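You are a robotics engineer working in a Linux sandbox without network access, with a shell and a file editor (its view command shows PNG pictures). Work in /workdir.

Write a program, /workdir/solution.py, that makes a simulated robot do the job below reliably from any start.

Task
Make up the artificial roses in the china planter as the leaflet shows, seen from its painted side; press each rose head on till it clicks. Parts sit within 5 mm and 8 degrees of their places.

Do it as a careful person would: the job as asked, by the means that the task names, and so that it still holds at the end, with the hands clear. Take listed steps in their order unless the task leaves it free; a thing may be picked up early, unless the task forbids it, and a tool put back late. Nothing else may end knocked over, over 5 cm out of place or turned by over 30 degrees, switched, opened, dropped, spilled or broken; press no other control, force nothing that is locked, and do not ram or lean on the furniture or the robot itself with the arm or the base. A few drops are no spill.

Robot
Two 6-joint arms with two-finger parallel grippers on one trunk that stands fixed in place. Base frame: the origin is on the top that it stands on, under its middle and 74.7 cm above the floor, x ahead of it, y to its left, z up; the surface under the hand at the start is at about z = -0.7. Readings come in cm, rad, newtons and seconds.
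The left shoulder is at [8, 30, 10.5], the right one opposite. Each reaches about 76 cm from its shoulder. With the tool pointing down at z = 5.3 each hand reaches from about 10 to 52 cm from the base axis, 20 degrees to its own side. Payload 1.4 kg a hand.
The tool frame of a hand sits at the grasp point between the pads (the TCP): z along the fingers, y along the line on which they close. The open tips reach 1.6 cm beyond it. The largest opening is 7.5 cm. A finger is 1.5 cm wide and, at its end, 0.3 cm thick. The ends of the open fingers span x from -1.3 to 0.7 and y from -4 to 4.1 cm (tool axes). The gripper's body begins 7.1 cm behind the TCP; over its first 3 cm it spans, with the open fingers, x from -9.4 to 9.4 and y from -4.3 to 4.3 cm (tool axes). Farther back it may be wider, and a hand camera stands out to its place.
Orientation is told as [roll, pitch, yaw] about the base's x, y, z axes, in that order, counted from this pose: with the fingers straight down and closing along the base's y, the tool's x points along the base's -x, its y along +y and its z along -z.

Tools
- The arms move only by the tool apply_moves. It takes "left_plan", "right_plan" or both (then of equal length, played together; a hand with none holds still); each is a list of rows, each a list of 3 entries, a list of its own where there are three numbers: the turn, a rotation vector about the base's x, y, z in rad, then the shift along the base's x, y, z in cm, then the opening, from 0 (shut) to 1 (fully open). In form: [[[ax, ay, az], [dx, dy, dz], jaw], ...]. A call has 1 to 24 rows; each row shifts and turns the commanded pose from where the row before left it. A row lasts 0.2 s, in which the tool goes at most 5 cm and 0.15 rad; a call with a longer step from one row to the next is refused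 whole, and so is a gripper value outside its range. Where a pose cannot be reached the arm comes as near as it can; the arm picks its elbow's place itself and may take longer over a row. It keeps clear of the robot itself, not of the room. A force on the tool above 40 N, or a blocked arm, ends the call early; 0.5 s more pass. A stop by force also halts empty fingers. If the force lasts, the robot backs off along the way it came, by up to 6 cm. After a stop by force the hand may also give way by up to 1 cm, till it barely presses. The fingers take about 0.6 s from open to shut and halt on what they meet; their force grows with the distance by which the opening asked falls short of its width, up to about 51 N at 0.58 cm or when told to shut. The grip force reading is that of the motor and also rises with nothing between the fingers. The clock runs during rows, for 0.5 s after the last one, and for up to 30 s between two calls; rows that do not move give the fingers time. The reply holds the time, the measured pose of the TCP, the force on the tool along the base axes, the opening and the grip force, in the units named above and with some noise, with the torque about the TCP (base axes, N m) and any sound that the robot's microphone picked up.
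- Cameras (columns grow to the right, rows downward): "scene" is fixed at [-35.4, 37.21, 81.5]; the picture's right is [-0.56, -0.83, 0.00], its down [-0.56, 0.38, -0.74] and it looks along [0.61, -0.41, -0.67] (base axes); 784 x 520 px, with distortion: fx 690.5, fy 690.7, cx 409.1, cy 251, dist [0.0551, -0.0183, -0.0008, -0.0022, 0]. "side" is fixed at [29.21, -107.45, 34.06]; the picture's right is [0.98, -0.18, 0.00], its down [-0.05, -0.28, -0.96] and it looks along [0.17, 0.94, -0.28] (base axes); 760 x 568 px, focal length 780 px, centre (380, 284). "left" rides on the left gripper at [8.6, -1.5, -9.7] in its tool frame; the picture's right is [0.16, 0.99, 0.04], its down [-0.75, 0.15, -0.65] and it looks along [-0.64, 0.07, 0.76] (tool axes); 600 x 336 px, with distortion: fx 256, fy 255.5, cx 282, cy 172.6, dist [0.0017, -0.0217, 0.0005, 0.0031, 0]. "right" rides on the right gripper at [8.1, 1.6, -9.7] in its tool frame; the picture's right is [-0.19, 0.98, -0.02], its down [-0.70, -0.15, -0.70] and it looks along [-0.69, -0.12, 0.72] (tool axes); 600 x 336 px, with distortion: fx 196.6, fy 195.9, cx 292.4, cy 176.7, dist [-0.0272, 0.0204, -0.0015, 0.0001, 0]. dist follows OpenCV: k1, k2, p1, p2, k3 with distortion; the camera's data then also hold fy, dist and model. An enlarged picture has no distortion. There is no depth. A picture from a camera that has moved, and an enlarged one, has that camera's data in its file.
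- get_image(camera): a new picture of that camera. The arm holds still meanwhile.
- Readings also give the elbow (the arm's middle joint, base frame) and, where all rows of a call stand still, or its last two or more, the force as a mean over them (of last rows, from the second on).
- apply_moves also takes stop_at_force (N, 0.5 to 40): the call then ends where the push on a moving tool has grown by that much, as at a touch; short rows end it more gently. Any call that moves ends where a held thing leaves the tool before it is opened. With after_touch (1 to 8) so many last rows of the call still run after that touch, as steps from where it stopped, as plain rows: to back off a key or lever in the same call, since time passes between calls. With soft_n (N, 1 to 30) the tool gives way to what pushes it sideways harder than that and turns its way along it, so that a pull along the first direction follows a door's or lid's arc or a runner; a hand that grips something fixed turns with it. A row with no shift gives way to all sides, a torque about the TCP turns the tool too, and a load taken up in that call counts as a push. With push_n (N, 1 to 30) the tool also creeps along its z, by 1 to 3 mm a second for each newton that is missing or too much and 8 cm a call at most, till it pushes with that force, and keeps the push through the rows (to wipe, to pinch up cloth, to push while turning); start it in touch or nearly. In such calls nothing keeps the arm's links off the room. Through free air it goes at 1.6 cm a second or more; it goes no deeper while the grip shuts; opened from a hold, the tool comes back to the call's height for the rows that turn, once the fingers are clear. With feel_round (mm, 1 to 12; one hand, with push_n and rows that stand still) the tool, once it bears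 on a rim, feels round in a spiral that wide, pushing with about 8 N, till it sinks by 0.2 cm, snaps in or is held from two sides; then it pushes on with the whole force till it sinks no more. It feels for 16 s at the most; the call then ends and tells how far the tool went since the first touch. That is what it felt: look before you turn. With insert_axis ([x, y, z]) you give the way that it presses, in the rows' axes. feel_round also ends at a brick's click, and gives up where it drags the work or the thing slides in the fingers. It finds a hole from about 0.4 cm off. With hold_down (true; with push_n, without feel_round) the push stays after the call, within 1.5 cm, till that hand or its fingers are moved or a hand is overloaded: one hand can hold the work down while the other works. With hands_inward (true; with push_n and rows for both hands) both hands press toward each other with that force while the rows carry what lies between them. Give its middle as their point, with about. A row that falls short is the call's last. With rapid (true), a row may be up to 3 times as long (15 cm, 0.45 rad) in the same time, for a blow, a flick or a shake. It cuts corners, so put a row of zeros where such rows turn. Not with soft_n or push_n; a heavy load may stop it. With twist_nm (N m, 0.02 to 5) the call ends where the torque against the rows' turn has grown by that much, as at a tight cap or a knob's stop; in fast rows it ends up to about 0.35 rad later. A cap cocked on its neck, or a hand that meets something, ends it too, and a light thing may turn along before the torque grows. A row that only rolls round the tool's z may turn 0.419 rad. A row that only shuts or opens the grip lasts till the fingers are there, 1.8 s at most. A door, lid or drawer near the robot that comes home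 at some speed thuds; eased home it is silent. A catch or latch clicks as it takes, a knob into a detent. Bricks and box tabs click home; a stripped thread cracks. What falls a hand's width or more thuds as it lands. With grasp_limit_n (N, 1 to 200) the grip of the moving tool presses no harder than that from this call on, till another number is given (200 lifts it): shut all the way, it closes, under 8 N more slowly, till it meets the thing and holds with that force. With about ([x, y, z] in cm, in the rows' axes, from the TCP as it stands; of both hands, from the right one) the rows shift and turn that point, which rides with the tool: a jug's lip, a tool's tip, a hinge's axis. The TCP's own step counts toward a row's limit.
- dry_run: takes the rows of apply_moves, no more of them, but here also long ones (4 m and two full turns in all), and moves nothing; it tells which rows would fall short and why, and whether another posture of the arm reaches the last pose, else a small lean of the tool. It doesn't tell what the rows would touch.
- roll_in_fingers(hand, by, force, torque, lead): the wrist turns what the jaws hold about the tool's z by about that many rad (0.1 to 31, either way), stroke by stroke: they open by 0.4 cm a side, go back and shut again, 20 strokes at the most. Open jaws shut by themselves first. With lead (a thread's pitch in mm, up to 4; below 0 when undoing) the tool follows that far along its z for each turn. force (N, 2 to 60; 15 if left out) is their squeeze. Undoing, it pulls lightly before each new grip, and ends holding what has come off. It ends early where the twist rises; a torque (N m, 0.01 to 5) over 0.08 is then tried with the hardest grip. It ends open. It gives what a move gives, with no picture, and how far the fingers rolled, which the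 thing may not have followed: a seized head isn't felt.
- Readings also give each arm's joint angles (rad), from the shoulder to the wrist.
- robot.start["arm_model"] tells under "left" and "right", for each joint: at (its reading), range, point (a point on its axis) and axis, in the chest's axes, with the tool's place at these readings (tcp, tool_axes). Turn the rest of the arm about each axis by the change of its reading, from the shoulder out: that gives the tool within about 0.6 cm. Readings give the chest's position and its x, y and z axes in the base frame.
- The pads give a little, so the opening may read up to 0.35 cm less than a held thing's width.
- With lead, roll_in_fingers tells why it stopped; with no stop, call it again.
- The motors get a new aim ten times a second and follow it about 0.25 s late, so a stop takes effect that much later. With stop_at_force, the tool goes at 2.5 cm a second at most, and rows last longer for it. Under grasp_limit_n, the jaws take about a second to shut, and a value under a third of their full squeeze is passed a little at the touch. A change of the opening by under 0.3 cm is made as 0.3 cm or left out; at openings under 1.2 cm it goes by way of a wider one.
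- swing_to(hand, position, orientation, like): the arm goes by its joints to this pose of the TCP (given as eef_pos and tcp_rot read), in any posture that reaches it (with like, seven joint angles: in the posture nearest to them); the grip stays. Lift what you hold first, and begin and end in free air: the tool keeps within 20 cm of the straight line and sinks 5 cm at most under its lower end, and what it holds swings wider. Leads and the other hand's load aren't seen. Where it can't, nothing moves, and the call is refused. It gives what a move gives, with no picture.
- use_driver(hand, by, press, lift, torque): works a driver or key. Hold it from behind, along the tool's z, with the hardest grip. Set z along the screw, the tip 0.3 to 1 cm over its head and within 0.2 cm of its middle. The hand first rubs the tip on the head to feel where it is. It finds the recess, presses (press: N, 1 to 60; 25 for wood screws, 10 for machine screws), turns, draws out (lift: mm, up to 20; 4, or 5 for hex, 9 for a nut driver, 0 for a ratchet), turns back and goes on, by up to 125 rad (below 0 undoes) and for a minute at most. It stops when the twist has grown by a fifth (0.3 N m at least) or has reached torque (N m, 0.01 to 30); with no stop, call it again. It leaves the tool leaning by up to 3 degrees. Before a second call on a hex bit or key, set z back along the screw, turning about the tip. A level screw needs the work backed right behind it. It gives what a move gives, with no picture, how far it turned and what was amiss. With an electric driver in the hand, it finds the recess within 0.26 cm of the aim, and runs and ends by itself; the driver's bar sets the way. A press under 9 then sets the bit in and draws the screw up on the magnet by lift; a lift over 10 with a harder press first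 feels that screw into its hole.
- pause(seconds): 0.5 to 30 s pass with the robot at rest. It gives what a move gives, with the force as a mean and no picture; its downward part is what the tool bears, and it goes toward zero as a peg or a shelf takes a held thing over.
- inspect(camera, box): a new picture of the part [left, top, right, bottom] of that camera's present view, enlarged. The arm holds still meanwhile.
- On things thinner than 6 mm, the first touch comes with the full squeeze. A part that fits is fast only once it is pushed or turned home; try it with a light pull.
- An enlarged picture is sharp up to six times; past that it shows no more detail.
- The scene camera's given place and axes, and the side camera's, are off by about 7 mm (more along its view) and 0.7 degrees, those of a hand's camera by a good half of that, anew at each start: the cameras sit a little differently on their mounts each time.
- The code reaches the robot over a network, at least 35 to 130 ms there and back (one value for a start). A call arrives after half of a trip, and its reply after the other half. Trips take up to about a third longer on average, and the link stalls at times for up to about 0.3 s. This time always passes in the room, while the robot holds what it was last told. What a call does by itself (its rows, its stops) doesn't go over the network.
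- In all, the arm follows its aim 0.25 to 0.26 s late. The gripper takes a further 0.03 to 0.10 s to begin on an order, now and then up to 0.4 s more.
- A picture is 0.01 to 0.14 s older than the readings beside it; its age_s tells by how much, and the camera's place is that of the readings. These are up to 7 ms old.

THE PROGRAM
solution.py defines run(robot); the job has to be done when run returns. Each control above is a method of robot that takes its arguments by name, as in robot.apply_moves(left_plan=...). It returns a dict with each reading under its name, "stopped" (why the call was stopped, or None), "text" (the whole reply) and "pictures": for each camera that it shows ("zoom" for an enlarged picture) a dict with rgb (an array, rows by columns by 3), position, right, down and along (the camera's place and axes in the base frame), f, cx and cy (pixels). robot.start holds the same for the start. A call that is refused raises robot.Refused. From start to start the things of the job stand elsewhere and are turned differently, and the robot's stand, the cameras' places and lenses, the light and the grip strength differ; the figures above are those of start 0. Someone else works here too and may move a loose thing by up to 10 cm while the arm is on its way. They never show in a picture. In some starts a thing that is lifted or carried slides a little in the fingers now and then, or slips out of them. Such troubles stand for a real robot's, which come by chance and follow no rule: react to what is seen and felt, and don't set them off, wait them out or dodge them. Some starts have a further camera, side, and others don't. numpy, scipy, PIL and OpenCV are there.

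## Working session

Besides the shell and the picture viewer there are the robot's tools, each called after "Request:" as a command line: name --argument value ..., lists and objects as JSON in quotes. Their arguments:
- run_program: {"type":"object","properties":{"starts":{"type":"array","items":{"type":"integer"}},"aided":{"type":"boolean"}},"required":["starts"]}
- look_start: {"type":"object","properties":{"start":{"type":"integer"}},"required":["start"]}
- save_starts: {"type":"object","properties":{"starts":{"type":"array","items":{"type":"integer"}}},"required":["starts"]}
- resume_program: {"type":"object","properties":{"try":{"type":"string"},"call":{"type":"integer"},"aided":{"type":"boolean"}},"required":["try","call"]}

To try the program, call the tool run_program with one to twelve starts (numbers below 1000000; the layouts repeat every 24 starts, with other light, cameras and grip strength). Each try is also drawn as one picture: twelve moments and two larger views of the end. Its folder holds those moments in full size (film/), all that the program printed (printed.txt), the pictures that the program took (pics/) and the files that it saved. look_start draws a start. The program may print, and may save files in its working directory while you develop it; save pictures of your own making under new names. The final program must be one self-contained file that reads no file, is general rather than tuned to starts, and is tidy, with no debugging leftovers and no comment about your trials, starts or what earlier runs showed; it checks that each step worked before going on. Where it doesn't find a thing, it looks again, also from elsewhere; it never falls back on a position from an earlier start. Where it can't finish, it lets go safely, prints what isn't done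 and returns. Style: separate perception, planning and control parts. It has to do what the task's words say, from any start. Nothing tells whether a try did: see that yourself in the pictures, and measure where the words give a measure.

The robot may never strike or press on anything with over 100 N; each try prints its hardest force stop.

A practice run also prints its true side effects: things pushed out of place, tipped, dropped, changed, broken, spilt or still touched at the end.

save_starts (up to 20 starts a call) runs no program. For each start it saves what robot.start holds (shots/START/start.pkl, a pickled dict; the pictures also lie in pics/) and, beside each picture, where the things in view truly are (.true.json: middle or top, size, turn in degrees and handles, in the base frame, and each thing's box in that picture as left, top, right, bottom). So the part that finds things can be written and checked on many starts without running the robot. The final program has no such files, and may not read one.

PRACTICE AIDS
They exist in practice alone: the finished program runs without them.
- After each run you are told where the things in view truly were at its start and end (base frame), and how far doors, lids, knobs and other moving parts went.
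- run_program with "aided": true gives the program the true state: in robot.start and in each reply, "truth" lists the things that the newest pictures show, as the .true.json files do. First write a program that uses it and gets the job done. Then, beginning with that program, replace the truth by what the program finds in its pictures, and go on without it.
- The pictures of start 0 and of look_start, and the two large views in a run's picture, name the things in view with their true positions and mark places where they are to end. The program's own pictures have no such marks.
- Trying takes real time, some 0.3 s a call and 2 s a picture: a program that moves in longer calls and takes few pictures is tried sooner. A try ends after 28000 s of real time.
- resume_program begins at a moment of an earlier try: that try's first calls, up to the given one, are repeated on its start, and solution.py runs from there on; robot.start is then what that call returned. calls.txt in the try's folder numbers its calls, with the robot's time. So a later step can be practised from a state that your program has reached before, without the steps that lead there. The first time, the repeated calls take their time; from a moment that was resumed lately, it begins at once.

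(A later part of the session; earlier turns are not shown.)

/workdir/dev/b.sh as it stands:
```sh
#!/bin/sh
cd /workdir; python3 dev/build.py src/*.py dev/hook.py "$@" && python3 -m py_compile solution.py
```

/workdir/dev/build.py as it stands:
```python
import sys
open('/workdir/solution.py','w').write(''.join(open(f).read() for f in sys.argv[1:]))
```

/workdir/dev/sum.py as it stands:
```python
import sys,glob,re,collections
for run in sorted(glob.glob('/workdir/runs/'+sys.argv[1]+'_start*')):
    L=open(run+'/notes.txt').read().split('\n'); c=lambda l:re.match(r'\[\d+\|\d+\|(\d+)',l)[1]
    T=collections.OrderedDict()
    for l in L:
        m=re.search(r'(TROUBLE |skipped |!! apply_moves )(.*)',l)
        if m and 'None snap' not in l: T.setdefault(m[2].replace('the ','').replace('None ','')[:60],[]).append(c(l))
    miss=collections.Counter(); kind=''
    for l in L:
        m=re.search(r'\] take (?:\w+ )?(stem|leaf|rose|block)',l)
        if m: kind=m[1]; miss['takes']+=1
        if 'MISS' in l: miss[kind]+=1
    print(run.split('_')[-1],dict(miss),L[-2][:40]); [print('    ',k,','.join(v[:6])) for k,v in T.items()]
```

```bash
cd /workdir && cat src/32_fit.py src/30_colour.py; cat dev/hook.py dev/L.py
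```

```text
# ---- Fitting the parts' shapes to pictures ----

def doubt(shift, height=None, tilt=0.0, turn=0.0, scale=0.0):
    """How far a part may be from where it is believed to be: turns about x, y, z, shifts, and scale."""
    return np.array([tilt, tilt, turn, shift, shift, shift if height is None else height, scale]) + 1e-4


def displace(part, change, pivot):
    part.pose = turned(part.pose, rot_exp(change[:3]), pivot)
    part.pose = shifted(part.pose, change[3:6] + change[6] * (part.foot - pivot))
    part.scale *= 1 + change[6]


def near_sight(wedges, eye, part, margin):
    """Those wedges that may stand between the eye and a part."""
    line = np.linspace(part.middle, eye, 30)
    reach = length(part.extent() - part.middle).max() + margin + 1.5
    return [planes for planes in wedges if (line @ planes[:, :3].T - planes[:, 3]).max(1).min() < reach]


class Patch:
    """The piece of one view that shows one part, with its edges and colours worked out."""

    def __init__(self, view, part, palette, wedges):
        self.view, self.part, self.wedges = view, part, wedges
        self.detail = view.pixels_per_cm(part.middle)
        level = blur(np.log(view.rgb.astype(np.float32) + 14), 1.1)
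        self.slope = [cv2.Sobel(level, cv2.CV_32F, *order, scale=0.125) for order in ((1, 0), (0, 1))]
        xx, yy, xy = ((self.slope[i] * self.slope[j]).sum(2) for i, j in ((0, 0), (1, 1), (0, 1)))
        strongest = cv2.dilate(xx + yy, np.ones((5, 5), np.uint8)) + 0.022 ** 2
        masks = [palette.mask(view, colour) for colour in part.shape.clouds]
        self.maps = np.dstack([(xx - yy) / strongest, 2 * xy / strongest, masks[0], masks[-1]])

    def edges(self):
        """The part's edge points that this view should show, their normals in the picture, and their spacing."""
        part, view = self.part, self.view
        points, tangents = part.shape.edges(part.local(view.eye))
        points, ahead = part.at(points), part.at(points + 0.01 * tangents)
        shown = view.shows(points, 3, self.wedges + part.wedges())
        along = unit(view.project(ahead[shown]) - view.project(points[shown]))
        return points[shown], along[:, ::-1] * [1, -1], length(tangents[shown])

    def outline(self, corners, width):
        """Pairs of points just inside and just outside the outline of one of the part's pieces."""
        view, corners = self.view, self.part.at(corners)
        loop = corners[cv2.convexHull(np.float32(view.project(corners)), returnPoints=False)[:, 0]]
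        loop = np.vstack([loop, loop[0]])
        steps = np.diff(loop, axis=0)
        along = np.r_[0, np.cumsum(length(steps))]
        spacing = max(1.5 * self.part.shape.spacing, 0.06 * min(along[-1], 15))
        marks = np.linspace(0, along[-1], 2 + int(along[-1] / spacing))[:-1]
        side = np.clip(np.searchsorted(along, marks, "right") - 1, 0, len(steps) - 1)
        points = loop[side] + unit(steps)[side] * (marks - along[side])[:, None]
        out = width * unit(np.cross(steps[side], points - view.eye))
        free = np.isinf(first_hit(view.eye, unit(points + out - view.eye), None, self.part.wedges()))
        free &= view.shows(points, 0, self.wedges) & view.shows(points + out, 0, self.wedges)
        return (points - 0.6 * out)[free], (points + 0.6 * out)[free]

    def clouds(self):
        clouds = [self.part.at(cloud) for cloud in self.part.shape.clouds.values()]
        return [cloud[self.view.shows(cloud, 0, self.wedges + self.part.wedges())] for cloud in clouds]

    def probes(self, width):
        """Points and their weights on the maps; a part that is where it is thought to be scores high."""
        points, normals, _ = self.edges()
        twice, gain = 2 * bearing(normals), math.hypot(1, width * self.detail) / (len(points) + 12)
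        probes = [np.c_[points, gain * np.cos(twice), gain * np.sin(twice), np.zeros((len(points), 2))]]
        colours, regions = list(self.part.shape.clouds), [(cloud, k, 0.3) for k, cloud in enumerate(self.clouds())]
        for colour, corners in self.part.shape.pieces:
            inside, outside = self.outline(corners, width + 0.12)
            regions += [(inside, colours.index(colour), 1.0), (outside, colours.index(colour), -1.0)]
        total = 10 + sum(len(points) * max(weight, 0) for points, _, weight in regions)
        for points, channel, weight in regions:
            probes.append(np.c_[points, np.tile(np.eye(4)[2 + channel] * 2 * weight / total, (len(points), 1))])
        probes = np.float32(np.vstack(probes))
        return probes[:, :3], probes[:, 3:]

    def cover(self):
        """How much of the part should show here, and how much of that has its colour."""
        cloud = self.clouds()[-1]
        if not len(cloud):
            return 0.0, 0.0
        cloud = cloud + 0.2 * (self.part.middle - cloud) * (self.part.kind == "rose")
        count = len(list(self.part.shape.clouds.values())[-1]) / 2
        return len(cloud) / count, sample(self.maps[..., 3], self.view.project(cloud)[None]).sum() / count

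    def edge_strength(self, pixels, normals, offsets):
        """How sharply the colour changes across the model's edges, at some offsets from them."""
        places = pixels[:, None] + offsets[:, None] * normals[:, None]
        dx, dy = (sample(slope, places) for slope in self.slope)
        nx, ny = normals.T[:, :, None, None]
        return np.maximum(length(dx * nx + dy * ny) - 1.5 * length(dy * nx - dx * ny), 0)

    def match(self, shift, window):
        """Finds the part's edges in the picture, all moved alike by up to window cm from shift pixels.

        Gives the model's points, their normals, where each was found, how well, and its likely error.
        """
        points, normals, spacing = self.edges()
        if len(points) < 5:
            return np.zeros((0, 3)), np.zeros((0, 2)), np.zeros((0, 2)), np.zeros(0), np.zeros(0)
        pixels = self.view.project(points) + shift
        slack, window = np.maximum((0.03 + 0.08 * spacing) * self.detail, 1.2), window * self.detail
        half = int(1.5 * window + 3 * slack.max()) + 2
        offsets = np.arange(-half, half + 1)
        strength = self.edge_strength(pixels, normals, offsets)
        peaks = (strength >= ndimage.maximum_filter1d(strength, 3)) * strength ** 2 / (strength ** 2 + 0.018 ** 2)
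        smooth = ndimage.gaussian_filter1d(peaks, 0.7 * slack.min())
        moves = grid(*[np.linspace(-window, window, 2 * int(window) + 3)] * 2)
        rows = np.arange(len(points))
        votes = smooth[rows, np.rint(moves @ normals.T).astype(int) + half].sum(1)
        expected = normals @ moves[np.argmax(votes * np.exp(-0.25 * (length(moves) / window) ** 2))]
        worth = peaks * np.exp(-0.5 * ((offsets - expected[:, None]) / (1.5 * slack[:, None])) ** 2)
        best = (worth * strength ** 0.3)[:, 1:-1].argmax(1) + 1
        found = offsets[best] + peak_offset(*(strength[rows, best + step] for step in (-1, 0, 1)))
        noise = 0.02 + 0.06 * spacing + 0.4 / self.detail
        return points, normals, pixels + found[:, None] * normals, worth[rows, best], noise


def patches(part, views, palette, wedges, margin, detail):
    cuts = [view.cut(part.extent(), margin + 2.2, detail) for view in views]
    return [cut and Patch(cut, part, palette, near_sight(wedges, cut.eye, part, margin)) for cut in cuts]


def search_pose(part, seen, spread, pivot=None):
    """Moves a part, within spread, to where the patches bear it out best. Gives the score."""
    pivot = part.middle if pivot is None else pivot
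    size = length(part.extent() - pivot).max()
    reach = max(spread[3:6].max(), 0.7 * size * spread[:3].max())
    total, root, score = np.zeros(7), np.diag(spread), 0.0
    for stage, width in enumerate([w for w in (0.7, 0.35, 0.2) if w < 0.6 * reach] + [0.12, 0.1]):
        tests = [(patch.view, blur(patch.maps, width * patch.detail), *patch.probes(width)) for patch in seen]
        mean = np.zeros(7)
        for count in (300 if stage else 1200, 250, 200):
            tries = mean + RANDOM.normal(size=(count, 7)) @ root.T
            turns = rot_exp(tries[:, :3]) * (1 + tries[:, 6, None, None])
            scores = -0.012 * (((total + tries) / spread) ** 2).sum(1)
            for view, maps, points, weights in tests:
                if len(points):
                    moved = apply(pose(turns, pivot + tries[:, 3:6]), points - pivot)
                    scores += sample(maps, view.project(moved)).reshape(count, -1) @ weights.ravel() / len(tests)
            best = tries[np.argsort(-scores)[:20]]
            mean, score = np.average(best, 0, np.linspace(1, 0, 20) ** 2), scores.max()
            root = np.linalg.cholesky(1.3 * np.cov(best.T) + np.diag(0.04 * spread) ** 2)
        displace(part, mean, pivot)
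        total, pivot = total + mean, pivot + mean[3:6]
    return score


def search_guesses(part, seen, guesses, spread, wider, pivot=None):
    """Moves a part to the best pose near any of the guesses. Gives the score.

    The first guess is the most likely. It is also tried narrowly, since a like thing beside it may draw the search off.
    """
    results, scale = [], part.scale
    trials = [(guesses[0], share * spread, 0.0) for share in (0.4, 1)] + [(guess, wider, 0.05) for guess in guesses[1:]]
    for guess, reach, handicap in trials:
        part.pose, part.scale = guess, scale
        score = search_pose(part, seen, reach, pivot)
        results.append((score - handicap, part.pose, part.scale))
    score, part.pose, part.scale = max(results, key=lambda result: result[0])
    return score


def search_drift(seen, drift):
    """The shift across the line of sight, of about drift cm at most, that best lays parts on one view's patches."""
    moves = grid(*[np.linspace(-2.5 * drift, 2.5 * drift, 3 + 2 * int(30 * drift))] * 2)
    scores = -0.03 * (length(moves) / drift) ** 2
    for patch in filter(None, seen):
        points, weights = patch.probes(0.1)
        if len(points):
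            pixels = patch.view.project(points + (moves @ patch.view.camera[:3, :2].T)[:, None])
            scores += sample(blur(patch.maps, 0.08 * patch.detail), pixels).reshape(len(moves), -1) @ weights.ravel()
    return moves[scores.argmax()]


def fit_edges(parts, seen, spreads, drifts=0.15, pivot=None):
    """Fits parts to their edges. seen holds each part's patches; each view may be off as a whole by its drift.

    Gives the share of each part's edges that was found in each view.
    """
    count = len(seen[0])
    drifts = np.full(count, drifts)
    pivots = [part.middle if pivot is None else pivot for part in parts]
    prior = np.r_[np.concatenate(spreads), np.repeat(drifts, 2)] ** -2.0
    first = 7 * len(parts)
    total = np.concatenate([np.zeros(first), *map(search_drift, zip(*seen), drifts)])
    for window in (0.3, 0.15, 0.07, 0.03):
        rows, misses, weights, noise, owners = [], [], [], [], []
        for (i, j), patch in np.ndenumerate(np.array(seen, object)):
            if patch is None:
                continue
            view, drift = patch.view, slice(first + 2 * j, first + 2 * j + 2)
            detail = view.pixels_per_cm(pivots[0])
            points, normals, found, worth, errors = patch.match(total[drift] * detail, window)
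            local = apply(inverse(view.camera), points)
            pull = np.c_[normals, -(normals * local[:, :2]).sum(1) / local[:, 2]] * view.f / local[:, 2:]
            pull, lever = pull @ view.camera[:3, :3].T / detail, points - pivots[i]
            rows.append(np.zeros((len(points), len(prior))))
            rows[-1][:, 7 * i:7 * i + 7] = np.c_[np.cross(lever, pull), pull, (lever * pull).sum(1)]
            rows[-1][:, drift] = normals
            misses.append((((found - view.project(points)) / detail - total[drift]) * normals).sum(1))
            weights.append(worth)
            noise.extend(errors)
            owners += [i * count + j] * len(points)
        if not owners:
            return np.zeros((len(parts), count))
        rows, misses, weights, noise = np.vstack(rows), np.concatenate(misses), np.concatenate(weights), np.array(noise)
        step = np.zeros(len(prior))
        for tolerance in (8, 3, 1.5, 1, 1):
            trust = weights / (1 + ((misses - rows @ step) / (tolerance * noise)) ** 2) / (1.5 * noise) ** 2
            normal = rows.T * trust @ rows + np.diag(prior)
            step = np.linalg.solve(normal, rows.T * trust @ misses - prior * total)
        for i, part in enumerate(parts):
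            displace(part, step[7 * i:7 * i + 7], pivots[i])
            pivots[i] = pivots[i] + step[7 * i + 3:7 * i + 6]
        total += step
    agree = (weights > 0.25) & (np.abs(misses - rows @ step) < 1.5 * noise)
    found, sought = (np.bincount(owners, values, len(parts) * count) for values in (agree, None))
    return (found / (sought + 3)).reshape(len(parts), count)


def place_part(part, views, palette, wedges, spread, guesses=None):
    """Fits a part to views, from the best of some guesses at its pose. Gives the share of it that is borne out."""
    coarse, fine, by_chance = (8, 16, 0.16) if part.kind in ("planter", "block") else (12, 35, 0.08)
    seen = [patch for patch in patches(part, views, palette, wedges, 2 * spread[3], coarse) if patch]
    wider = spread if part.kind == "planter" else np.maximum(spread, doubt(0, 0, 0.2, 0.2))
    score = search_guesses(part, seen, [part.pose] if guesses is None else guesses, spread, wider)
    seen = patches(part, views, palette, wedges, 0.3, fine)
    if part.kind == "rose" or not seen:
        note("  place", part.name, score, colour_share(seen), part.foot, part.axis)
        return max(colour_share(seen), score - 0.15)
    support = fit_edges([part], [seen], [np.minimum(spread, doubt(0.3, 0.3, 0.06, 0.06, 0.02))])[0]
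    note("  place", part.name, score, support, colour_share(seen), part.foot, part.axis)
    return min(colour_share(seen), max(support) - by_chance)


def colour_share(seen):
    """How much of a part has its colour, in the worst of the patches that should show it."""
    covers = [patch.cover() for patch in seen if patch]
    most = max([shown for shown, _ in covers], default=0.0)
    return min([found / shown for shown, found in covers if shown > max(0.4 * most, 0.05)], default=0.0)


def is_lying(part, floor):
    return bool(part.middle[2] < floor + 3.6)


def toppled(block):
    """The pose into which a block drops from standing on an edge."""
    corners, faces = block.extent(), np.vstack([block.pose[:3, :3].T, -block.pose[:3, :3].T])
    edge = corners[np.argsort(corners[:, 2])[:2]]
    return turned(block.pose, rot_between(faces[faces[:, 2].argmax()], UP), edge.mean(0))


def slid_poses(part):
    """The part's pose; for a long box also those in which it looks much the same, pushed along its length."""
    slides = sorted(1.2 * np.arange(-8, 9), key=abs) if part.kind in ("planter", "block") else [0.0]
    return list(shifted(part.pose, np.outer(slides, part.pose[:3, 0])))


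def resting_poses(part, floor):
    """The part's pose, and then the other ways in which it might rest there."""
    poses = slid_poses(part)
    if not is_lying(part, floor):
        turns = {"block": np.outer((-0.17, 0.17), part.pose[:3, 1]),
                 "leaf": np.outer(np.arange(0.4, 3, 0.4), part.axis)}
        return poses + [turned(part.pose, rot_exp(turn), part.middle) for turn in turns.get(part.kind, ())]
    if part.kind == "stem":
        return [part.pose, part.pose, turned(part.pose, rot_z(math.pi), part.middle)]
    for rest in REST_POSES[part.kind]:
        R = rot_z(bearing(part.pose[:3, 0])) @ rest
        if angle_between(R[:, 2], part.axis) > 0.3:
            foot = part.middle - R[:, 2] * part.scale * part.shape.bulk[0]
            poses.append(pose(R, np.r_[foot[:2], floor - part.scale * (part.shape.corners @ R[2]).min()]))
    return poses


# ---- Colours ----

def ramp(value, low, high):
    return np.clip((value - low) / (high - low), 0, 1)


def tones(rgb, white):
    """Log ratios of red and of blue to green, and log brightness, all against the white of paper."""
    level = np.log(rgb.astype(np.float32) / np.float32(white) + 0.02)
    return np.stack([level[..., 0] - level[..., 1], level[..., 2] - level[..., 1], level.max(-1)], -1)


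def paper_white(flat):
    return np.median(flat.reshape(-1, 3), axis=0)


PRINTED_TONES = np.array([[0.78, 0.1], [0.44, 0.15], [0.25, -0.6], [-0.44, 0.17], [0.03, -0.06]])


def read_colours(flat, white):
    """The roses' colours from left to right in a flattened picture of the leaflet, or None."""
    tone, readings = blur(tones(flat, white), 0.3 * SHEET_DETAIL), []
    for dx, dy, stretch in grid(np.linspace(-1, 1, 11), np.linspace(-0.8, 0.8, 9), [-0.05, 0, 0.05]):
        places = (SHEET_ROSES + stretch * (SHEET_ROSES - SHEET_ROSES[2]))[:, :2] + [dx, dy]
        costs = cdist(sample(tone, places[None] * SHEET_DETAIL)[0, :, :2], PRINTED_TONES)
        pairs = linear_sum_assignment(costs ** 2)
        readings.append((costs[pairs].mean(), [ROSE_COLOURS[k] for k in pairs[1]]))
    misfit, colours = min(readings)
    note("colours", misfit, colours)
    return colours if misfit < 0.3 else None


class Palette:
    """Tells the kit's colours from those of this table in this light."""

    BINS = np.array([60, 80, 28])

    def __init__(self, whites, views):
        self.whites, seen = whites, []
        self.blush = None           # the redness between that of the pink rose and that of the red one
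        cells = grid(np.arange(8, 58, 0.7), np.arange(-62, 42, 0.7), [0.5])
        for view in views:
            pixels = view.project(cells[view.shows(cells)])
            if len(pixels):
                seen.append(tones(sample(view.rgb, pixels[None])[0], whites[view.hand]))
        seen = np.vstack(seen)
        self.table = np.median(seen[seen[:, 0] > 0.1, :2], axis=0)
        share = np.bincount(self.bins(seen), minlength=self.BINS.prod()).reshape(self.BINS) / len(seen)
        self.rare = np.float32(1 / (1 + (ndimage.gaussian_filter(share, 0.6) / 1.5e-4) ** 2)).ravel()

    def bins(self, tone):
        index = np.clip((tone + [1.0, 3.0, 3.5]) / [0.05, 0.05, 0.15], 0, self.BINS - 1).astype(int)
        return index @ [self.BINS[1] * self.BINS[2], self.BINS[2], 1]

    def mask(self, view, colour):
        """How surely each pixel has the colour, from 0 to 1. Red and pink count as one till both are found."""
        tone = tones(blur(view.rgb, 0.7), self.whites[view.hand])
        red, blue, light = np.moveaxis(tone, -1, 0)
        if colour == "green":
            return ramp(-red, 0.02, 0.13) * ramp(-blue, 0.03, 0.17)
        if colour == "blue":
            return ramp(-red, 0.15, 0.35) * ramp(blue, -0.1, 0.1)
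        if colour == "ruffled":
            return self.mask(view, "white") * ramp(blur(np.abs(blur(light, 0.7) - blur(light, 3.0)), 3.0), 0.012, 0.03)
        if colour == "paint":
            return ramp(blue - red, 0.2, 0.5)
        redness = ramp(red - blue, 0.0, 3.0)
        if colour == "redness":
            return redness
        if colour == "yellow":
            hue = ramp(-blue, 0.5, 0.75) * ramp(red, 0.0, 0.12) * ramp(-blue - 1.2 * red, 0.0, 0.2)
            return hue * self.rare[self.bins(tone)]
        if colour in ("red", "pink"):
            hue = ramp(red, 0.25, 0.42) * ramp(blue + red, 0.1, 0.35) * self.rare[self.bins(tone)]
            beyond = 0.0 if self.blush is None else (redness - self.blush) * (1 if colour == "red" else -1)
            return hue * ramp(beyond, -0.07, 0.0)
        if colour == "table":
            return ramp(-length(tone[..., :2] - self.table), -0.3, -0.15)
        warmth = np.float32(tone[..., :2] @ self.table / (self.table @ self.table))
        pale = ramp(-np.hypot(red - 0.04, blue + 0.05), -0.27, -0.17) * ramp(-warmth, -0.68, -0.45)
        return pale * (ramp(light, -2.1, -1.6) if colour == "white" else ramp(light, -1.3, -0.8))


import weakref, resource, pickle, time, io, traceback
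np.set_printoptions(precision=2, suppress=True, linewidth=220)
_T0 = time.time(); TRUTH = []; _PICS = {}
def note(*a):
    print(f"[{time.time()-_T0:.0f}|{time.process_time():.0f}|{Spy.calls}]", *[round(float(v), 2) if isinstance(v, (float, np.floating)) else v for v in a], file=open("notes.txt", "a"))
DRIFT = {}
def note_drift(seen, drifts, pivot):
    for row in seen:
        for p, d in zip(row, drifts):
            if p: DRIFT[p.view.camera.tobytes()] = d
class Spy:
    calls = 0
    def __init__(s, r): s.r = r; s.start = r.start; s.Refused = r.Refused; s.eat("start", {}, r.start)
    def eat(s, name, k, reply):
        with open("calls.pkl", "ab") as f: pickle.dump((Spy.calls, name, k, {a: b for a, b in reply.items() if a not in ("pictures", "text")}), f)
        reply.pop("truth", None)
        for p in (reply.get("pictures") or {}).values():
            if name == "inspect": p["rgb"] = np.ascontiguousarray(p["rgb"]); _PICS[id(p["rgb"])] = Spy.calls, weakref.finalize(p["rgb"], _PICS.pop, id(p["rgb"]), None)
        if reply.get("stopped") or reply.get("heard"): note("  !!", name, reply.get("stopped"), reply.get("heard"))
    def __getattr__(s, name):
        def call(**k):
            try: reply = getattr(s.r, name)(**k)
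            except s.Refused as e: note("  !! REFUSED", name, k.get("hand"), str(e)[:150]); raise
            Spy.calls += 1; s.eat(name, k, reply); return reply
        return call
class _P(pickle.Pickler):
    def persistent_id(s, o):
        if isinstance(o, Spy): return ("robot", 0)
        if isinstance(o, type) and globals().get(o.__name__) is o: return ("class", o.__name__)
        if isinstance(o, Shape): return ("shape", next(n for n, x in SHAPES.items() if x is o))
        if isinstance(o, np.ndarray) and o.ndim == 3 and o.dtype == np.uint8: return ("pic", (_PICS[id(o)][0] if id(o) in _PICS else -1, o.shape))
@functools.cache
def _files(folder):
    import glob
    files = sorted(glob.glob(folder + "/pics/*_zoom.png"), key=lambda f: int(f.split("/")[-1].split("_")[0]))
    calls = [r[0] for r in _records(folder + "/calls.pkl") if r[1] == "inspect"]
    return dict(zip(calls[::-1], files[::-1]))
def _load(data, folder, robot=None):
    class U(pickle.Unpickler):
        def persistent_load(s, p):
            if p[0] == "pic":
                im = cv2.imread(_files(folder)[p[1][0]]) if p[1][0] >= 0 else None
                return np.zeros(p[1][1], np.uint8) if im is None else np.ascontiguousarray(im[..., ::-1])
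            return robot if p[0] == "robot" else globals()[p[1]] if p[0] == "class" else SHAPES[p[1]]
    import zlib
    return U(io.BytesIO(zlib.decompress(data))).load()
def _records(path):
    with open(path, "rb") as f:
        while True:
            try: yield pickle.load(f)
            except (EOFError, pickle.UnpicklingError): return
def _snap(cls, name):
    plain = getattr(cls, name)
    def wrapped(*a, **k):
        import zlib
        b = io.BytesIO(); _P(b).dump(a)
        with open("snaps.pkl", "ab") as f: pickle.dump((Spy.calls, name, zlib.compress(b.getvalue(), 1)), f)
        return plain(*a, **k)
    setattr(cls, name, wrapped)
def true_part(t):
    n = t["name"].replace("china ", "").replace("stem block", "block").replace("flower ", "").replace(" pair", "").replace(" head", "")
    if n not in SHAPES: return None
    sh = SHAPES[n]; ext = np.ptp(sh.corners, axis=0)
    sc = t["size"][2] / (2 * sh.bulk[0]) if "stem" in n else max(t["size"][:2]) / {"planter": 26.5, "block": 25.1, "leaf": 11.1}.get(n, 4.7)
    R = rot_z(np.radians(t["yaw"] + 90 * (n == "leaf")))
    p = Part(n, pose(R, np.array(t["centre"]) - UP * t["size"][2] / 2), sc); p.t = t; return p
Arm.failures = []; Arm.adrift = False; Arm.__getattr__ = lambda s, n: s.grip if n == "first_grip" else object.__getattribute__(s, n)
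RESUME = None
KIT = ("planter", "block", *STEM_ROW, "leaf", *[c + " rose" for c in ROSE_COLOURS])
_run = run
def run(robot):
    for c, n in ((Inspector, "fit"), (Inspector, "fit_joint"), (Job, "take_step"), (Job, "fetch"), (Survey, "find_kit"), (Survey, "find"), (Fitter, "carry"), (Job, "finish")): _snap(c, n)
    robot = Spy(robot)
    try:
        if RESUME:
            folder = "/workdir/runs/" + RESUME[0]
            job = _load([r for r in _records(folder + "/snaps.pkl") if r[0] == RESUME[1] and r[1] in ("take_step", "finish", "fetch")][0][2], folder, robot)[0]
            job.steps = job.steps[:RESUME[2]]
            try: job.assemble(); job.review()
            except Trouble as t: print("gave up", t)
            job.finish()
        else: _run(robot)
    except Exception:
        note(traceback.format_exc()); print(traceback.format_exc()[-700:])
    note("END", resource.getrusage(resource.RUSAGE_SELF).ru_maxrss // 1024, "MB")
import sys,pickle,json,glob,os,time
sys.path.insert(0,'/workdir/dev'); os.chdir('/workdir')
from mont import mont
for _f in sorted(glob.glob('/workdir/src/*.py'))+['dev/hook.py']: exec(compile(open(_f).read(),_f,'exec'))
def note(*a): print(*[round(float(v),2) if isinstance(v,(float,np.floating)) else v for v in a])
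def snaps(run,name=None):
    f=glob.glob(f"runs/{run}")[0]; return [(c,n,lambda d=d:_load(d,f)) for c,n,d in _records(f+"/snaps.pkl") if name in (None,n)]
def unpack(d):
    v=View.__new__(View); v.maps={}; v.__dict__.update(d); v.rgb=cv2.imdecode(d['rgb'],1); return v
def loadlog(run):
    D=pickle.load(open(f'runs/{run}/log.pkl','rb')); D['views']=[unpack(d) for d in D['views']]
    D['close']=[(t,[unpack(d) for d in V]) for t,V in D.get('close',[])]
    S,size=D['sheet']; Lv=pose(rot_between(S[:3,2],sheet_pose(np.zeros(3),bearing(S[:3,2]))[:3,2])); D['sheet']=Lv@S,size
    for v in D['views']+[v for t,V in D['close'] for v in V]:
        v.camera=Lv@v.camera; v.balls=np.c_[apply(Lv,v.balls[:,:3]),v.balls[:,3]]; v.wedges=[np.c_[apply(Lv,w[:,:3]),w[:,3]] for w in v.wedges]
    return D
def save(ims,cols,f='/tmp/m.png'): cv2.imwrite(f,mont([np.ascontiguousarray(i[...,::-1]) for i in ims],cols))
def truth(s):
    th={}
    for f in glob.glob(f'shots/{s}/pics/*.true.json'):
        for t in json.load(open(f))['things']: th[(t['name'],tuple(t['centre']))]=t
    return list(th.values())
def draw(v,parts,col=(255,0,255),im=None):
    im=v.rgb.copy() if im is None else im
    for p in parts:
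        P=p.at(p.shape.edges(apply(inverse(p.pose),v.eye)/p.scale)[0]); P=P[v.shows(P,0,p.wedges())]
        for u in v.project(P): cv2.circle(im,tuple(int(k) for k in np.round(u*8)),7,col,-1,cv2.LINE_AA,3)
        if p.kind=='rose': cv2.polylines(im,[cv2.convexHull(v.project(p.at(revolved(*PETALS))).astype(np.int32))],True,col,1)
    return im
```

```bash
cd /workdir && cp solution.py /tmp/solution_064.py && dev/b.sh && tail -3 solution.py
```

```text
    except Exception:
        note(traceback.format_exc()); print(traceback.format_exc()[-700:])
    note("END", resource.getrusage(resource.RUSAGE_SELF).ru_maxrss // 1024, "MB")
```

Request:
run_program --starts '[279,275]'

```text
start 279: the program ran to its end; ended at 1303 s after 854 calls; force stops 0; side effects: none; picture: runs/065_start279/film.png
truly, at the start (base frame, cm): china planter middle [41.0, -4.7, 3.0], turned -94.0 degrees; stem block middle [22.8, -10.6, 3.2], turned -115.0 degrees; short flower stem middle [38.8, 26.3, 6.8], turned -81.0 degrees; medium flower stem middle [41.0, 13.4, 8.6], turned -81.0 degrees; leaf pair middle [32.3, 37.6, 1.0], turned -91.0 degrees; long flower stem middle [38.8, 30.4, 10.4], turned -81.0 degrees; leaf pair middle [49.6, 4.6, 1.0], turned 0.0 degrees; medium flower stem middle [39.7, 22.2, 8.6], turned -81.0 degrees; leaf pair middle [15.4, 16.2, 1.0], turned 178.0 degrees; short flower stem middle [40.2, 17.5, 6.8], turned -81.0 degrees; blue rose head middle [52.5, -14.5, 1.8], turned 69.0 degrees; pink rose head middle [56.3, -37.6, 1.8], turned 166.0 degrees; white rose head middle [26.6, -32.7, 1.8], turned -54.0 degrees; yellow rose head middle [46.7, -38.9, 2.9], turned -93.0 degrees; red rose head middle [39.2, -47.3, 2.9], turned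 113.0 degrees; rose planter leaflet middle [66.6, -2.8, 13.8], turned -82.0 degrees
truly, at the end (base frame, cm): china planter middle [41.0, -4.7, 3.0], turned -94.0 degrees; stem block middle [40.9, -4.6, 4.3], turned -94.0 degrees; short flower stem middle [41.6, 5.9, 7.3], turned -109.0 degrees; medium flower stem middle [41.2, 0.6, 9.1], turned -107.0 degrees; leaf pair middle [41.2, 0.6, 12.2], turned -93.0 degrees; long flower stem middle [40.9, -4.7, 10.9], turned -124.0 degrees; leaf pair middle [40.8, -4.7, 15.8], turned -93.0 degrees; medium flower stem middle [40.5, -9.8, 9.1], turned -109.0 degrees; leaf pair middle [40.5, -9.8, 12.2], turned 87.0 degrees; short flower stem middle [40.3, -15.2, 7.3], turned -95.0 degrees; blue rose head middle [41.6, 5.9, 14.3], turned 66.0 degrees; pink rose head middle [41.2, 0.6, 17.9], turned -112.0 degrees; white rose head middle [40.9, -4.7, 21.5], turned 27.0 degrees; yellow rose head middle [40.5, -9.8, 17.9], turned -22.0 degrees; red rose head middle [40.3, -15.2, 14.3], turned 179.0 degrees

start 275: the program ran to its end; ended at 1592 s after 980 calls; force stops 0; side effects: none; picture: runs/065_start275/film.png
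truly, at the start (base frame, cm): china planter middle [34.5, -10.6, 2.4], turned -94.0 degrees; stem block middle [18.5, -9.7, 2.6], turned -87.0 degrees; short flower stem middle [44.3, 25.0, 6.1], turned -96.0 degrees; medium flower stem middle [43.4, 16.3, 7.9], turned -96.0 degrees; leaf pair middle [26.8, 37.9, 0.4], turned 104.0 degrees; long flower stem middle [44.5, 29.3, 9.6], turned -96.0 degrees; leaf pair middle [28.8, 10.9, 0.4], turned 27.0 degrees; medium flower stem middle [42.9, 12.0, 7.9], turned -96.0 degrees; leaf pair middle [46.5, 2.7, 0.4], turned 167.0 degrees; short flower stem middle [43.9, 20.6, 6.1], turned -96.0 degrees; yellow rose head middle [15.9, -35.0, 1.2], turned 125.0 degrees; white rose head middle [45.7, -36.4, 1.2], turned -86.0 degrees; blue rose head middle [32.1, -38.9, 2.2], turned 144.0 degrees; red rose head middle [34.7, -30.3, 2.2], turned 80.0 degrees; pink rose head middle [25.7, -59.9, 1.2], turned 117.0 degrees; rose planter leaflet middle [62.5, -9.9, 12.7], turned -98.0 degrees
truly, at the end (base frame, cm): china planter middle [36.6, -5.1, 2.4], turned -95.0 degrees; stem block middle [36.7, -5.1, 3.6], turned -95.0 degrees; short flower stem middle [37.5, 5.3, 6.5], turned -124.0 degrees; medium flower stem middle [37.1, 0.1, 8.3], turned -125.0 degrees; leaf pair middle [36.8, -5.0, 14.9], turned 87.0 degrees; long flower stem middle [36.8, -5.0, 10.1], turned -139.0 degrees; leaf pair middle [37.2, 0.1, 11.3], turned 88.0 degrees; medium flower stem middle [36.4, -10.3, 8.3], turned -64.0 degrees; leaf pair middle [36.3, -10.3, 11.3], turned -94.0 degrees; short flower stem middle [35.9, -15.3, 6.5], turned -109.0 degrees; yellow rose head middle [37.5, 5.3, 13.4], turned -87.0 degrees; white rose head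 middle [37.1, 0.1, 17.0], turned -17.0 degrees; blue rose head middle [36.8, -5.0, 20.5], turned -172.0 degrees; red rose head middle [36.4, -10.3, 17.0], turned 105.0 degrees; pink rose head middle [35.9, -15.3, 13.4], turned -126.0 degrees
```

```bash
cd /workdir && cat > dev/pics.py <<'E'
import sys,glob,os,cv2,numpy as np
run,a,b=sys.argv[1],int(sys.argv[2]),int(sys.argv[3]); W=int(os.environ.get('W',320)); H=W*9//16+2
d=glob.glob('runs/'+run)[0]
fs=sorted(glob.glob(d+'/pics/*_zoom.png'),key=lambda f:int(os.path.basename(f).split('_')[0]))
L=[l.split() for l in open(d+'/calls.txt') if l[0].isdigit()]
calls=[(int(l[0]),l[1]) for l in L if l[3]=='inspect']
print(len(fs),len(calls)); ims=[]
print(' '.join(f"{l[0]}:{l[3][0]}{float(l[1]):.0f}" for l in L if a<=int(l[0])<=b))
for (c,t),f in zip(calls,fs):
    if a<=c<=b:
        im=cv2.imread(f)[::-1,::-1]; h,w=im.shape[:2]; k=min(W/w,H/h); im=cv2.resize(im,None,fx=k,fy=k,interpolation=cv2.INTER_AREA); o=np.zeros((H,W,3),np.uint8); o[:im.shape[0],:im.shape[1]]=im[:H,:W]
        cv2.putText(o,f'{c} {t}',(3,14),0,.5,(0,255,255),1); ims.append(o)
n=1280//W
while len(ims)%n: ims.append(np.zeros_like(ims[0]))
cv2.imwrite('/tmp/m.png',np.vstack([np.hstack(ims[i:i+n]) for i in range(0,len(ims),n)]))
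E
python3 dev/pics.py 064_start279 780 853; cp /tmp/m.png /tmp/m1.png; python3 dev/pics.py 064_start279 440 530; python3 dev/sum.py 065
```

```text
289 289
780:a1206 781:a1207 782:a1208 783:a1210 784:a1211 785:a1212 786:a1214 787:a1216 788:a1217 789:a1219 790:i1219 791:i1219 792:a1227 793:a1230 794:a1232 795:i1232 796:a1234 797:a1235 798:a1236 799:a1237 800:a1238 801:a1240 802:a1245 803:a1247 804:a1248 805:a1254 806:a1255 807:a1259 808:i1259 809:a1263 810:i1263 811:a1268 812:a1270 813:a1271 814:i1271 815:a1273 816:a1275 817:a1276 818:a1277 819:a1278 820:a1279 821:a1280 822:a1285 823:s1286 824:s1286 825:s1287 826:a1289 827:a1291 828:a1292 829:s1293 830:a1295 831:a1296 832:a1298 833:a1303 834:i1303 835:a1309 836:a1310 837:i1310 838:a1315 839:a1320 840:a1321 841:a1323 842:i1323 843:a1325 844:a1326 845:a1327 846:a1329 847:a1330 848:a1330 849:a1336 850:s1336 851:s1337 852:a1339 853:a1341
289 289
440:i729 441:a733 442:i733 443:a735 444:a736 445:a737 446:i737 447:i737 448:a738 449:a739 450:a740 451:a741 452:a742 453:a743 454:a744 455:i744 456:i744 457:a745 458:a746 459:a747 460:a748 461:a749 462:a750 463:a751 464:a752 465:a753 466:a754 467:a755 468:a756 469:i756 470:i757 471:a758 472:a760 473:a762 474:i762 475:i762 476:a767 477:a771 478:a772 479:i772 480:a774 481:a776 482:a777 483:a780 484:a781 485:a783 486:a785 487:a788 488:a789 489:s790 490:s791 491:s792 492:a793 493:a795 494:a796 495:s797 496:a799 497:i799 498:a802 499:i802 500:a805 501:i805 502:a808 503:i808 504:a811 505:a813 506:i813 507:a814 508:a816 509:a817 510:a820 511:a822 512:a824 513:a826 514:a828 515:a829 516:a832 517:a833 518:a835 519:a840 520:i840 521:a843 522:i843 523:a846 524:a847 525:i847 526:i847 527:a848 528:a849 529:a850 530:a851
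start275 {'takes': 16, 'rose': 3} [1296|227|980] END 391 MB
start279 {'takes': 15, 'stem': 1, 'rose': 1} [1055|100|854] END 302 MB
```

View /tmp/m1.png

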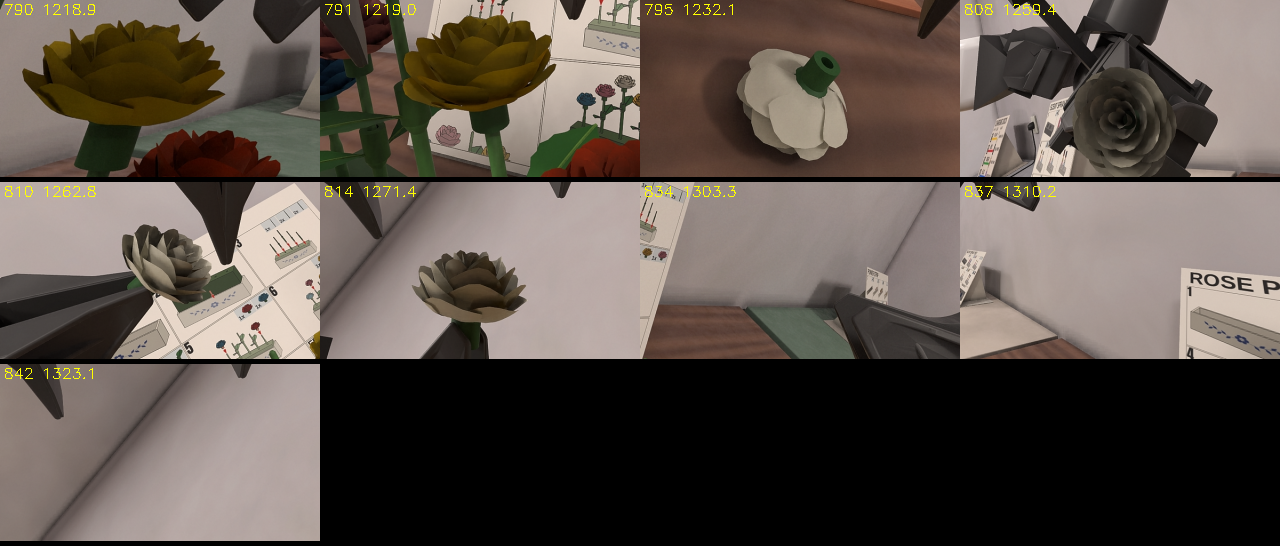

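View /tmp/m.png

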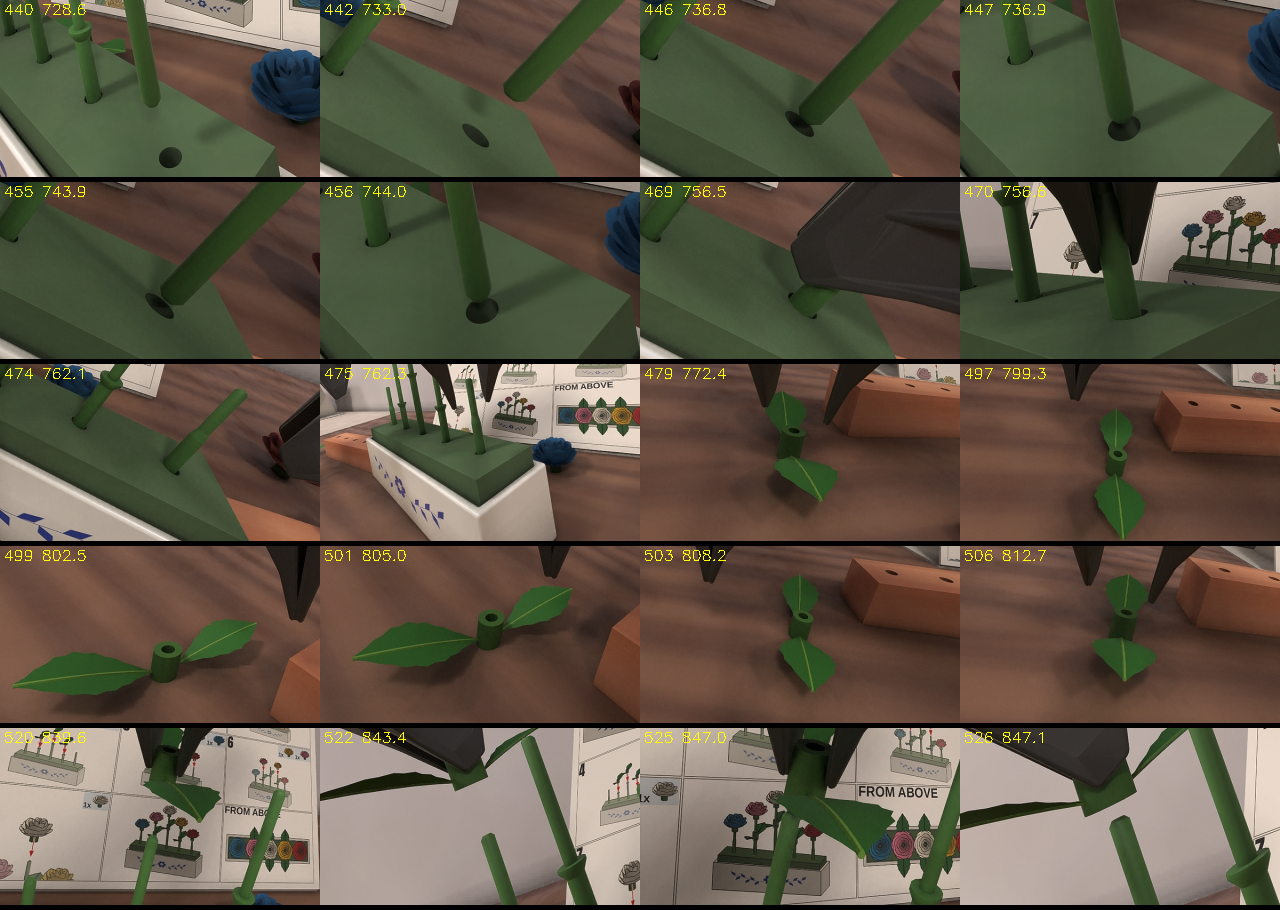

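```bash
cd /workdir && cat > solution.py <<'E'
def run(robot):
    s = robot.start
    print({k: v for k, v in s.items() if k not in ("pictures", "text") and "joint" not in k and "elbow" not in k and "chest" not in k})
    for c in ("left", "right"):
        robot.get_image(camera=c)
E
```

```text
(no output)
```

Request:
resume_program --try "064_start279" --call 822

```text
start 279: the program ran to its end; ended at 1285 s after 2 calls; force stops 0; side effects: fl white is still touched; picture: runs/066_start279/film.png
truly, at the start (base frame, cm): china planter middle [41.0, -4.7, 3.0], turned -94.0 degrees; stem block middle [22.8, -10.6, 3.2], turned -115.0 degrees; short flower stem middle [38.8, 26.3, 6.8], turned -81.0 degrees; medium flower stem middle [41.0, 13.4, 8.6], turned -81.0 degrees; leaf pair middle [32.3, 37.6, 1.0], turned -91.0 degrees; long flower stem middle [38.8, 30.4, 10.4], turned -81.0 degrees; leaf pair middle [49.6, 4.6, 1.0], turned 0.0 degrees; medium flower stem middle [39.7, 22.2, 8.6], turned -81.0 degrees; leaf pair middle [15.4, 16.2, 1.0], turned 178.0 degrees; short flower stem middle [40.2, 17.5, 6.8], turned -81.0 degrees; blue rose head middle [52.5, -14.5, 1.8], turned 69.0 degrees; pink rose head middle [56.3, -37.6, 1.8], turned 166.0 degrees; white rose head middle [26.6, -32.7, 1.8], turned -54.0 degrees; yellow rose head middle [46.7, -38.9, 2.9], turned -93.0 degrees; red rose head middle [39.2, -47.3, 2.9], turned 113.0 degrees; rose planter leaflet middle [66.6, -2.8, 13.8], turned -82.0 degrees
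truly, at the end (base frame, cm): china planter middle [41.0, -4.7, 3.0], turned -94.0 degrees; stem block middle [40.9, -4.8, 4.3], turned -94.0 degrees; short flower stem middle [41.7, 5.8, 7.3], turned -108.0 degrees; medium flower stem middle [41.4, 0.4, 9.1], turned -101.0 degrees; leaf pair middle [41.4, 0.3, 12.2], turned -94.0 degrees; long flower stem middle [41.0, -4.7, 10.9], turned -124.0 degrees; leaf pair middle [41.0, -4.7, 15.8], turned 87.0 degrees; medium flower stem middle [40.7, -10.0, 9.1], turned -109.0 degrees; leaf pair middle [40.7, -10.0, 12.2], turned 86.0 degrees; short flower stem middle [40.3, -15.3, 7.3], turned -80.0 degrees; blue rose head middle [41.7, 5.8, 14.3], turned 64.0 degrees; pink rose head middle [41.4, 0.2, 17.9], turned -132.0 degrees; white rose head middle [34.1, -1.0, 31.1], turned 103.0 degrees; yellow rose head middle [40.6, -10.0, 17.9], turned -24.0 degrees; red rose head middle [40.3, -15.3, 14.3], turned -164.0 degrees; rose planter leaflet middle [66.6, -2.8, 13.8], turned -82.0 degrees
{'stopped': 'stopped in row 1 (right hand): the held thing left the tool; the commanded pose is now the measured one', 'clock': 1284.8, 'left_eef_pos': [33.4, 1.64, 32.12], 'left_tcp_rot': [-1.171, 0.911, 0.307], 'left_wrist_force': [-0.6, -0.5, 1.0], 'left_mean force': [0.83, -0.37, -0.74], 'left_moment': [0.0, 0.01, 0.03], 'left_gripper_width': 0.9, 'left_finger_force': 23.7, 'right_eef_pos': [32.8, -3.74, 32.26], 'right_tcp_rot': [2.815, -1.019, -1.991], 'right_wrist_force': [1.2, -0.9, -0.2], 'right_mean force': [-1.26, 0.33, -0.55], 'right_moment': [0.01, 0.01, 0.05], 'right_gripper_width': 0.0, 'right_finger_force': 41.3, 'stopped in row 1 (right hand)': 'the held thing left the tool; the commanded pose is now the measured one',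 'arm_model': {'left': {'at': [-0.26372, 0.06318, 0.0, 1.79106, 1.2891, 1.57795, -0.27419], 'range': [[-2.58309, 3.01942], [-1.53589, 2.05949], [0.0, 0.0], [0.03491, 3.05433], [-1.53589, 1.53589], [0.03491, 3.10669], [-2.05949, 2.05949]], 'point': [[6.0, 30.0, -4.09], [7.93, 30.52, 0.0], [7.93, 30.52, 0.0], [9.54, 30.95, 26.35], [33.87, 37.52, 25.26], [37.67, 38.55, 17.85], [33.85, 37.54, 14.33]], 'axis': [[0.0, 0.0, -1.0], [-0.2606, 0.9654, 0.0], [0.0, 0.0, 0.0], [-0.2606, 0.9654, 0.0], [-0.2606, 0.9654, 0.0], [0.9654, 0.2606, -0.0018], [0.0036, -0.0065, 1.0]], 'slides': [False, False, False, False, False, False, False], 'tcp': [29.4, 37.67, 1.25], 'tool_axes': [[-0.9999, 0.0104, 0.0037], [0.0105, 0.9999, 0.0064], [-0.0036, 0.0065, -1.0]]}, 'right': {'at': [0.00768, 0.4564, 0.0, 1.28456, 1.42716, 1.5619, 0.01257], 'range': [[-2.58309, 3.01942], [-1.53589, 2.05949], [0.0, 0.0], [0.03491, 3.05433], [-1.53589, 1.53589], [0.03491, 3.10669], [-2.05949, 2.05949]], 'point': [[6.0, -30.0, -4.09], [8.0, -29.98, 0.0], [8.0, -29.98, 0.0], [19.63, -29.89, 23.7], [44.79, -29.7, 25.47], [48.55, -29.67, 17.96], [44.5, -29.67, 14.54]], 'axis': [[0.0, 0.0, 1.0], [-0.0078, 1.0, 0.0], [0.0, 0.0, 0.0], [-0.0078, 1.0, 0.0], [-0.0078, 1.0, 0.0], [-0.9996, -0.0078, 0.0266], [-0.0266, 0.0087, -0.9996]], 'slides': [False, False, False, False, False, False, False], 'tcp': [39.76, -29.53, 1.56], 'tool_axes': [[-0.9996, 0.0048, 0.0267], [0.005, 1.0, 0.0086], [-0.0266, 0.0087, -0.9996]]}}}
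```

```bash
cd /workdir && ls runs/066_start279/pics && python3 - <<'E'
import cv2,glob,numpy as np
fs=sorted(glob.glob('runs/066_start279/pics/*left.png'))[-1:]+sorted(glob.glob('runs/066_start279/pics/*right.png'))[-1:]
print(fs)
cv2.imwrite('/tmp/m.png',np.hstack([np.uint8(255*(cv2.imread(f)[::-1,::-1]/255.)**.7) for f in fs]))
E
grep -n "HANDLING = " -A22 src/45_grasp.py; grep -n "class Handling" -A25 src/45_grasp.py
```

```text
880_left.json
880_left.png
881_right.json
881_right.png
['runs/066_start279/pics/880_left.png', 'runs/066_start279/pics/881_right.png']
18:HANDLING = {"block": Handling(5.1, 4.0, 6.6, play=2.0, force=40, hover=4.5, lift=4.0, spins=2),
19-            "stem": Handling(0.66, 0.12, 1.35, play=1.9, force=20, hover=6.0, lift=4.5, spins=24),
20-            "leaf": Handling(1.27, 0.4, 1.95, play=1.3, force=4, hover=4.0, lift=4.0, spins=2),
21-            "rose": Handling(4.7, 0.6, 5.4, play=1.6, force=20, hover=4.5, lift=4.0, spins=24)}
22-HARDEST_PRESS, LIGHT_GRIP = 32.0, 3.0
23-APPROACHES = 2.5, 1.1   # heights over its base at which a part is first looked at: as a rule, and at long reach
24-CRAMPED = -15.0         # merit of a grasp that is only a last resort
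25-TIPPING = 0.45          # lean from which the block drops upright
26-RELEASE = 0.65          # share of their play that the fingers open to let go
27-
28-
29-def opening_for(part, share=1.0):
30-    handling = HANDLING[part.kind]
31-    width = BLOCK[2] if part.kind == "block" and abs(part.axis[2]) < 0.7 else handling.width
32-    return min(width * part.scale + share * handling.play, FULL_OPENING)
33-
34-
35-def grasp_styles(part):
36-    """Ways to hold a part: the tool's poses in its frame, their merits, and which are fit to assemble it with."""
37-    if part.kind == "block":
38-        styles = grid(np.arange(-0.45, 0.56, 0.1), [0], [0], np.linspace(-4, 4, 5), [BLOCK[2] - 0.35], [0])
39-        tilt, turn, lean, x, z, depth = styles.T
40-        merit = -np.abs(tilt - 0.15) - 0.25 * np.abs(x)
5:class Handling:
6-    """How a kind of part is handled.
7-
8-    The fingers open by play beyond its width, and hold it when they close to between least and most. The hand
9-    comes in from hover cm behind, and lifts the part by lift. The part looks the same after any of its spins.
10-    """
11-
12-    def __init__(self, width, least, most, play, force, hover, lift, spins):
13-        self.width, self.least, self.most, self.play = width, least, most, play
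14-        self.force, self.hover, self.lift = force, hover, lift
15-        self.spins = pose(rot_z(np.linspace(0, 2 * math.pi, spins, endpoint=False)))
16-
17-
18-HANDLING = {"block": Handling(5.1, 4.0, 6.6, play=2.0, force=40, hover=4.5, lift=4.0, spins=2),
19-            "stem": Handling(0.66, 0.12, 1.35, play=1.9, force=20, hover=6.0, lift=4.5, spins=24),
20-            "leaf": Handling(1.27, 0.4, 1.95, play=1.3, force=4, hover=4.0, lift=4.0, spins=2),
21-            "rose": Handling(4.7, 0.6, 5.4, play=1.6, force=20, hover=4.5, lift=4.0, spins=24)}
22-HARDEST_PRESS, LIGHT_GRIP = 32.0, 3.0
23-APPROACHES = 2.5, 1.1   # heights over its base at which a part is first looked at: as a rule, and at long reach
24-CRAMPED = -15.0         # merit of a grasp that is only a last resort
25-TIPPING = 0.45          # lean from which the block drops upright
26-RELEASE = 0.65          # share of their play that the fingers open to let go
27-
28-
29-def opening_for(part, share=1.0):
30-    handling = HANDLING[part.kind]
```

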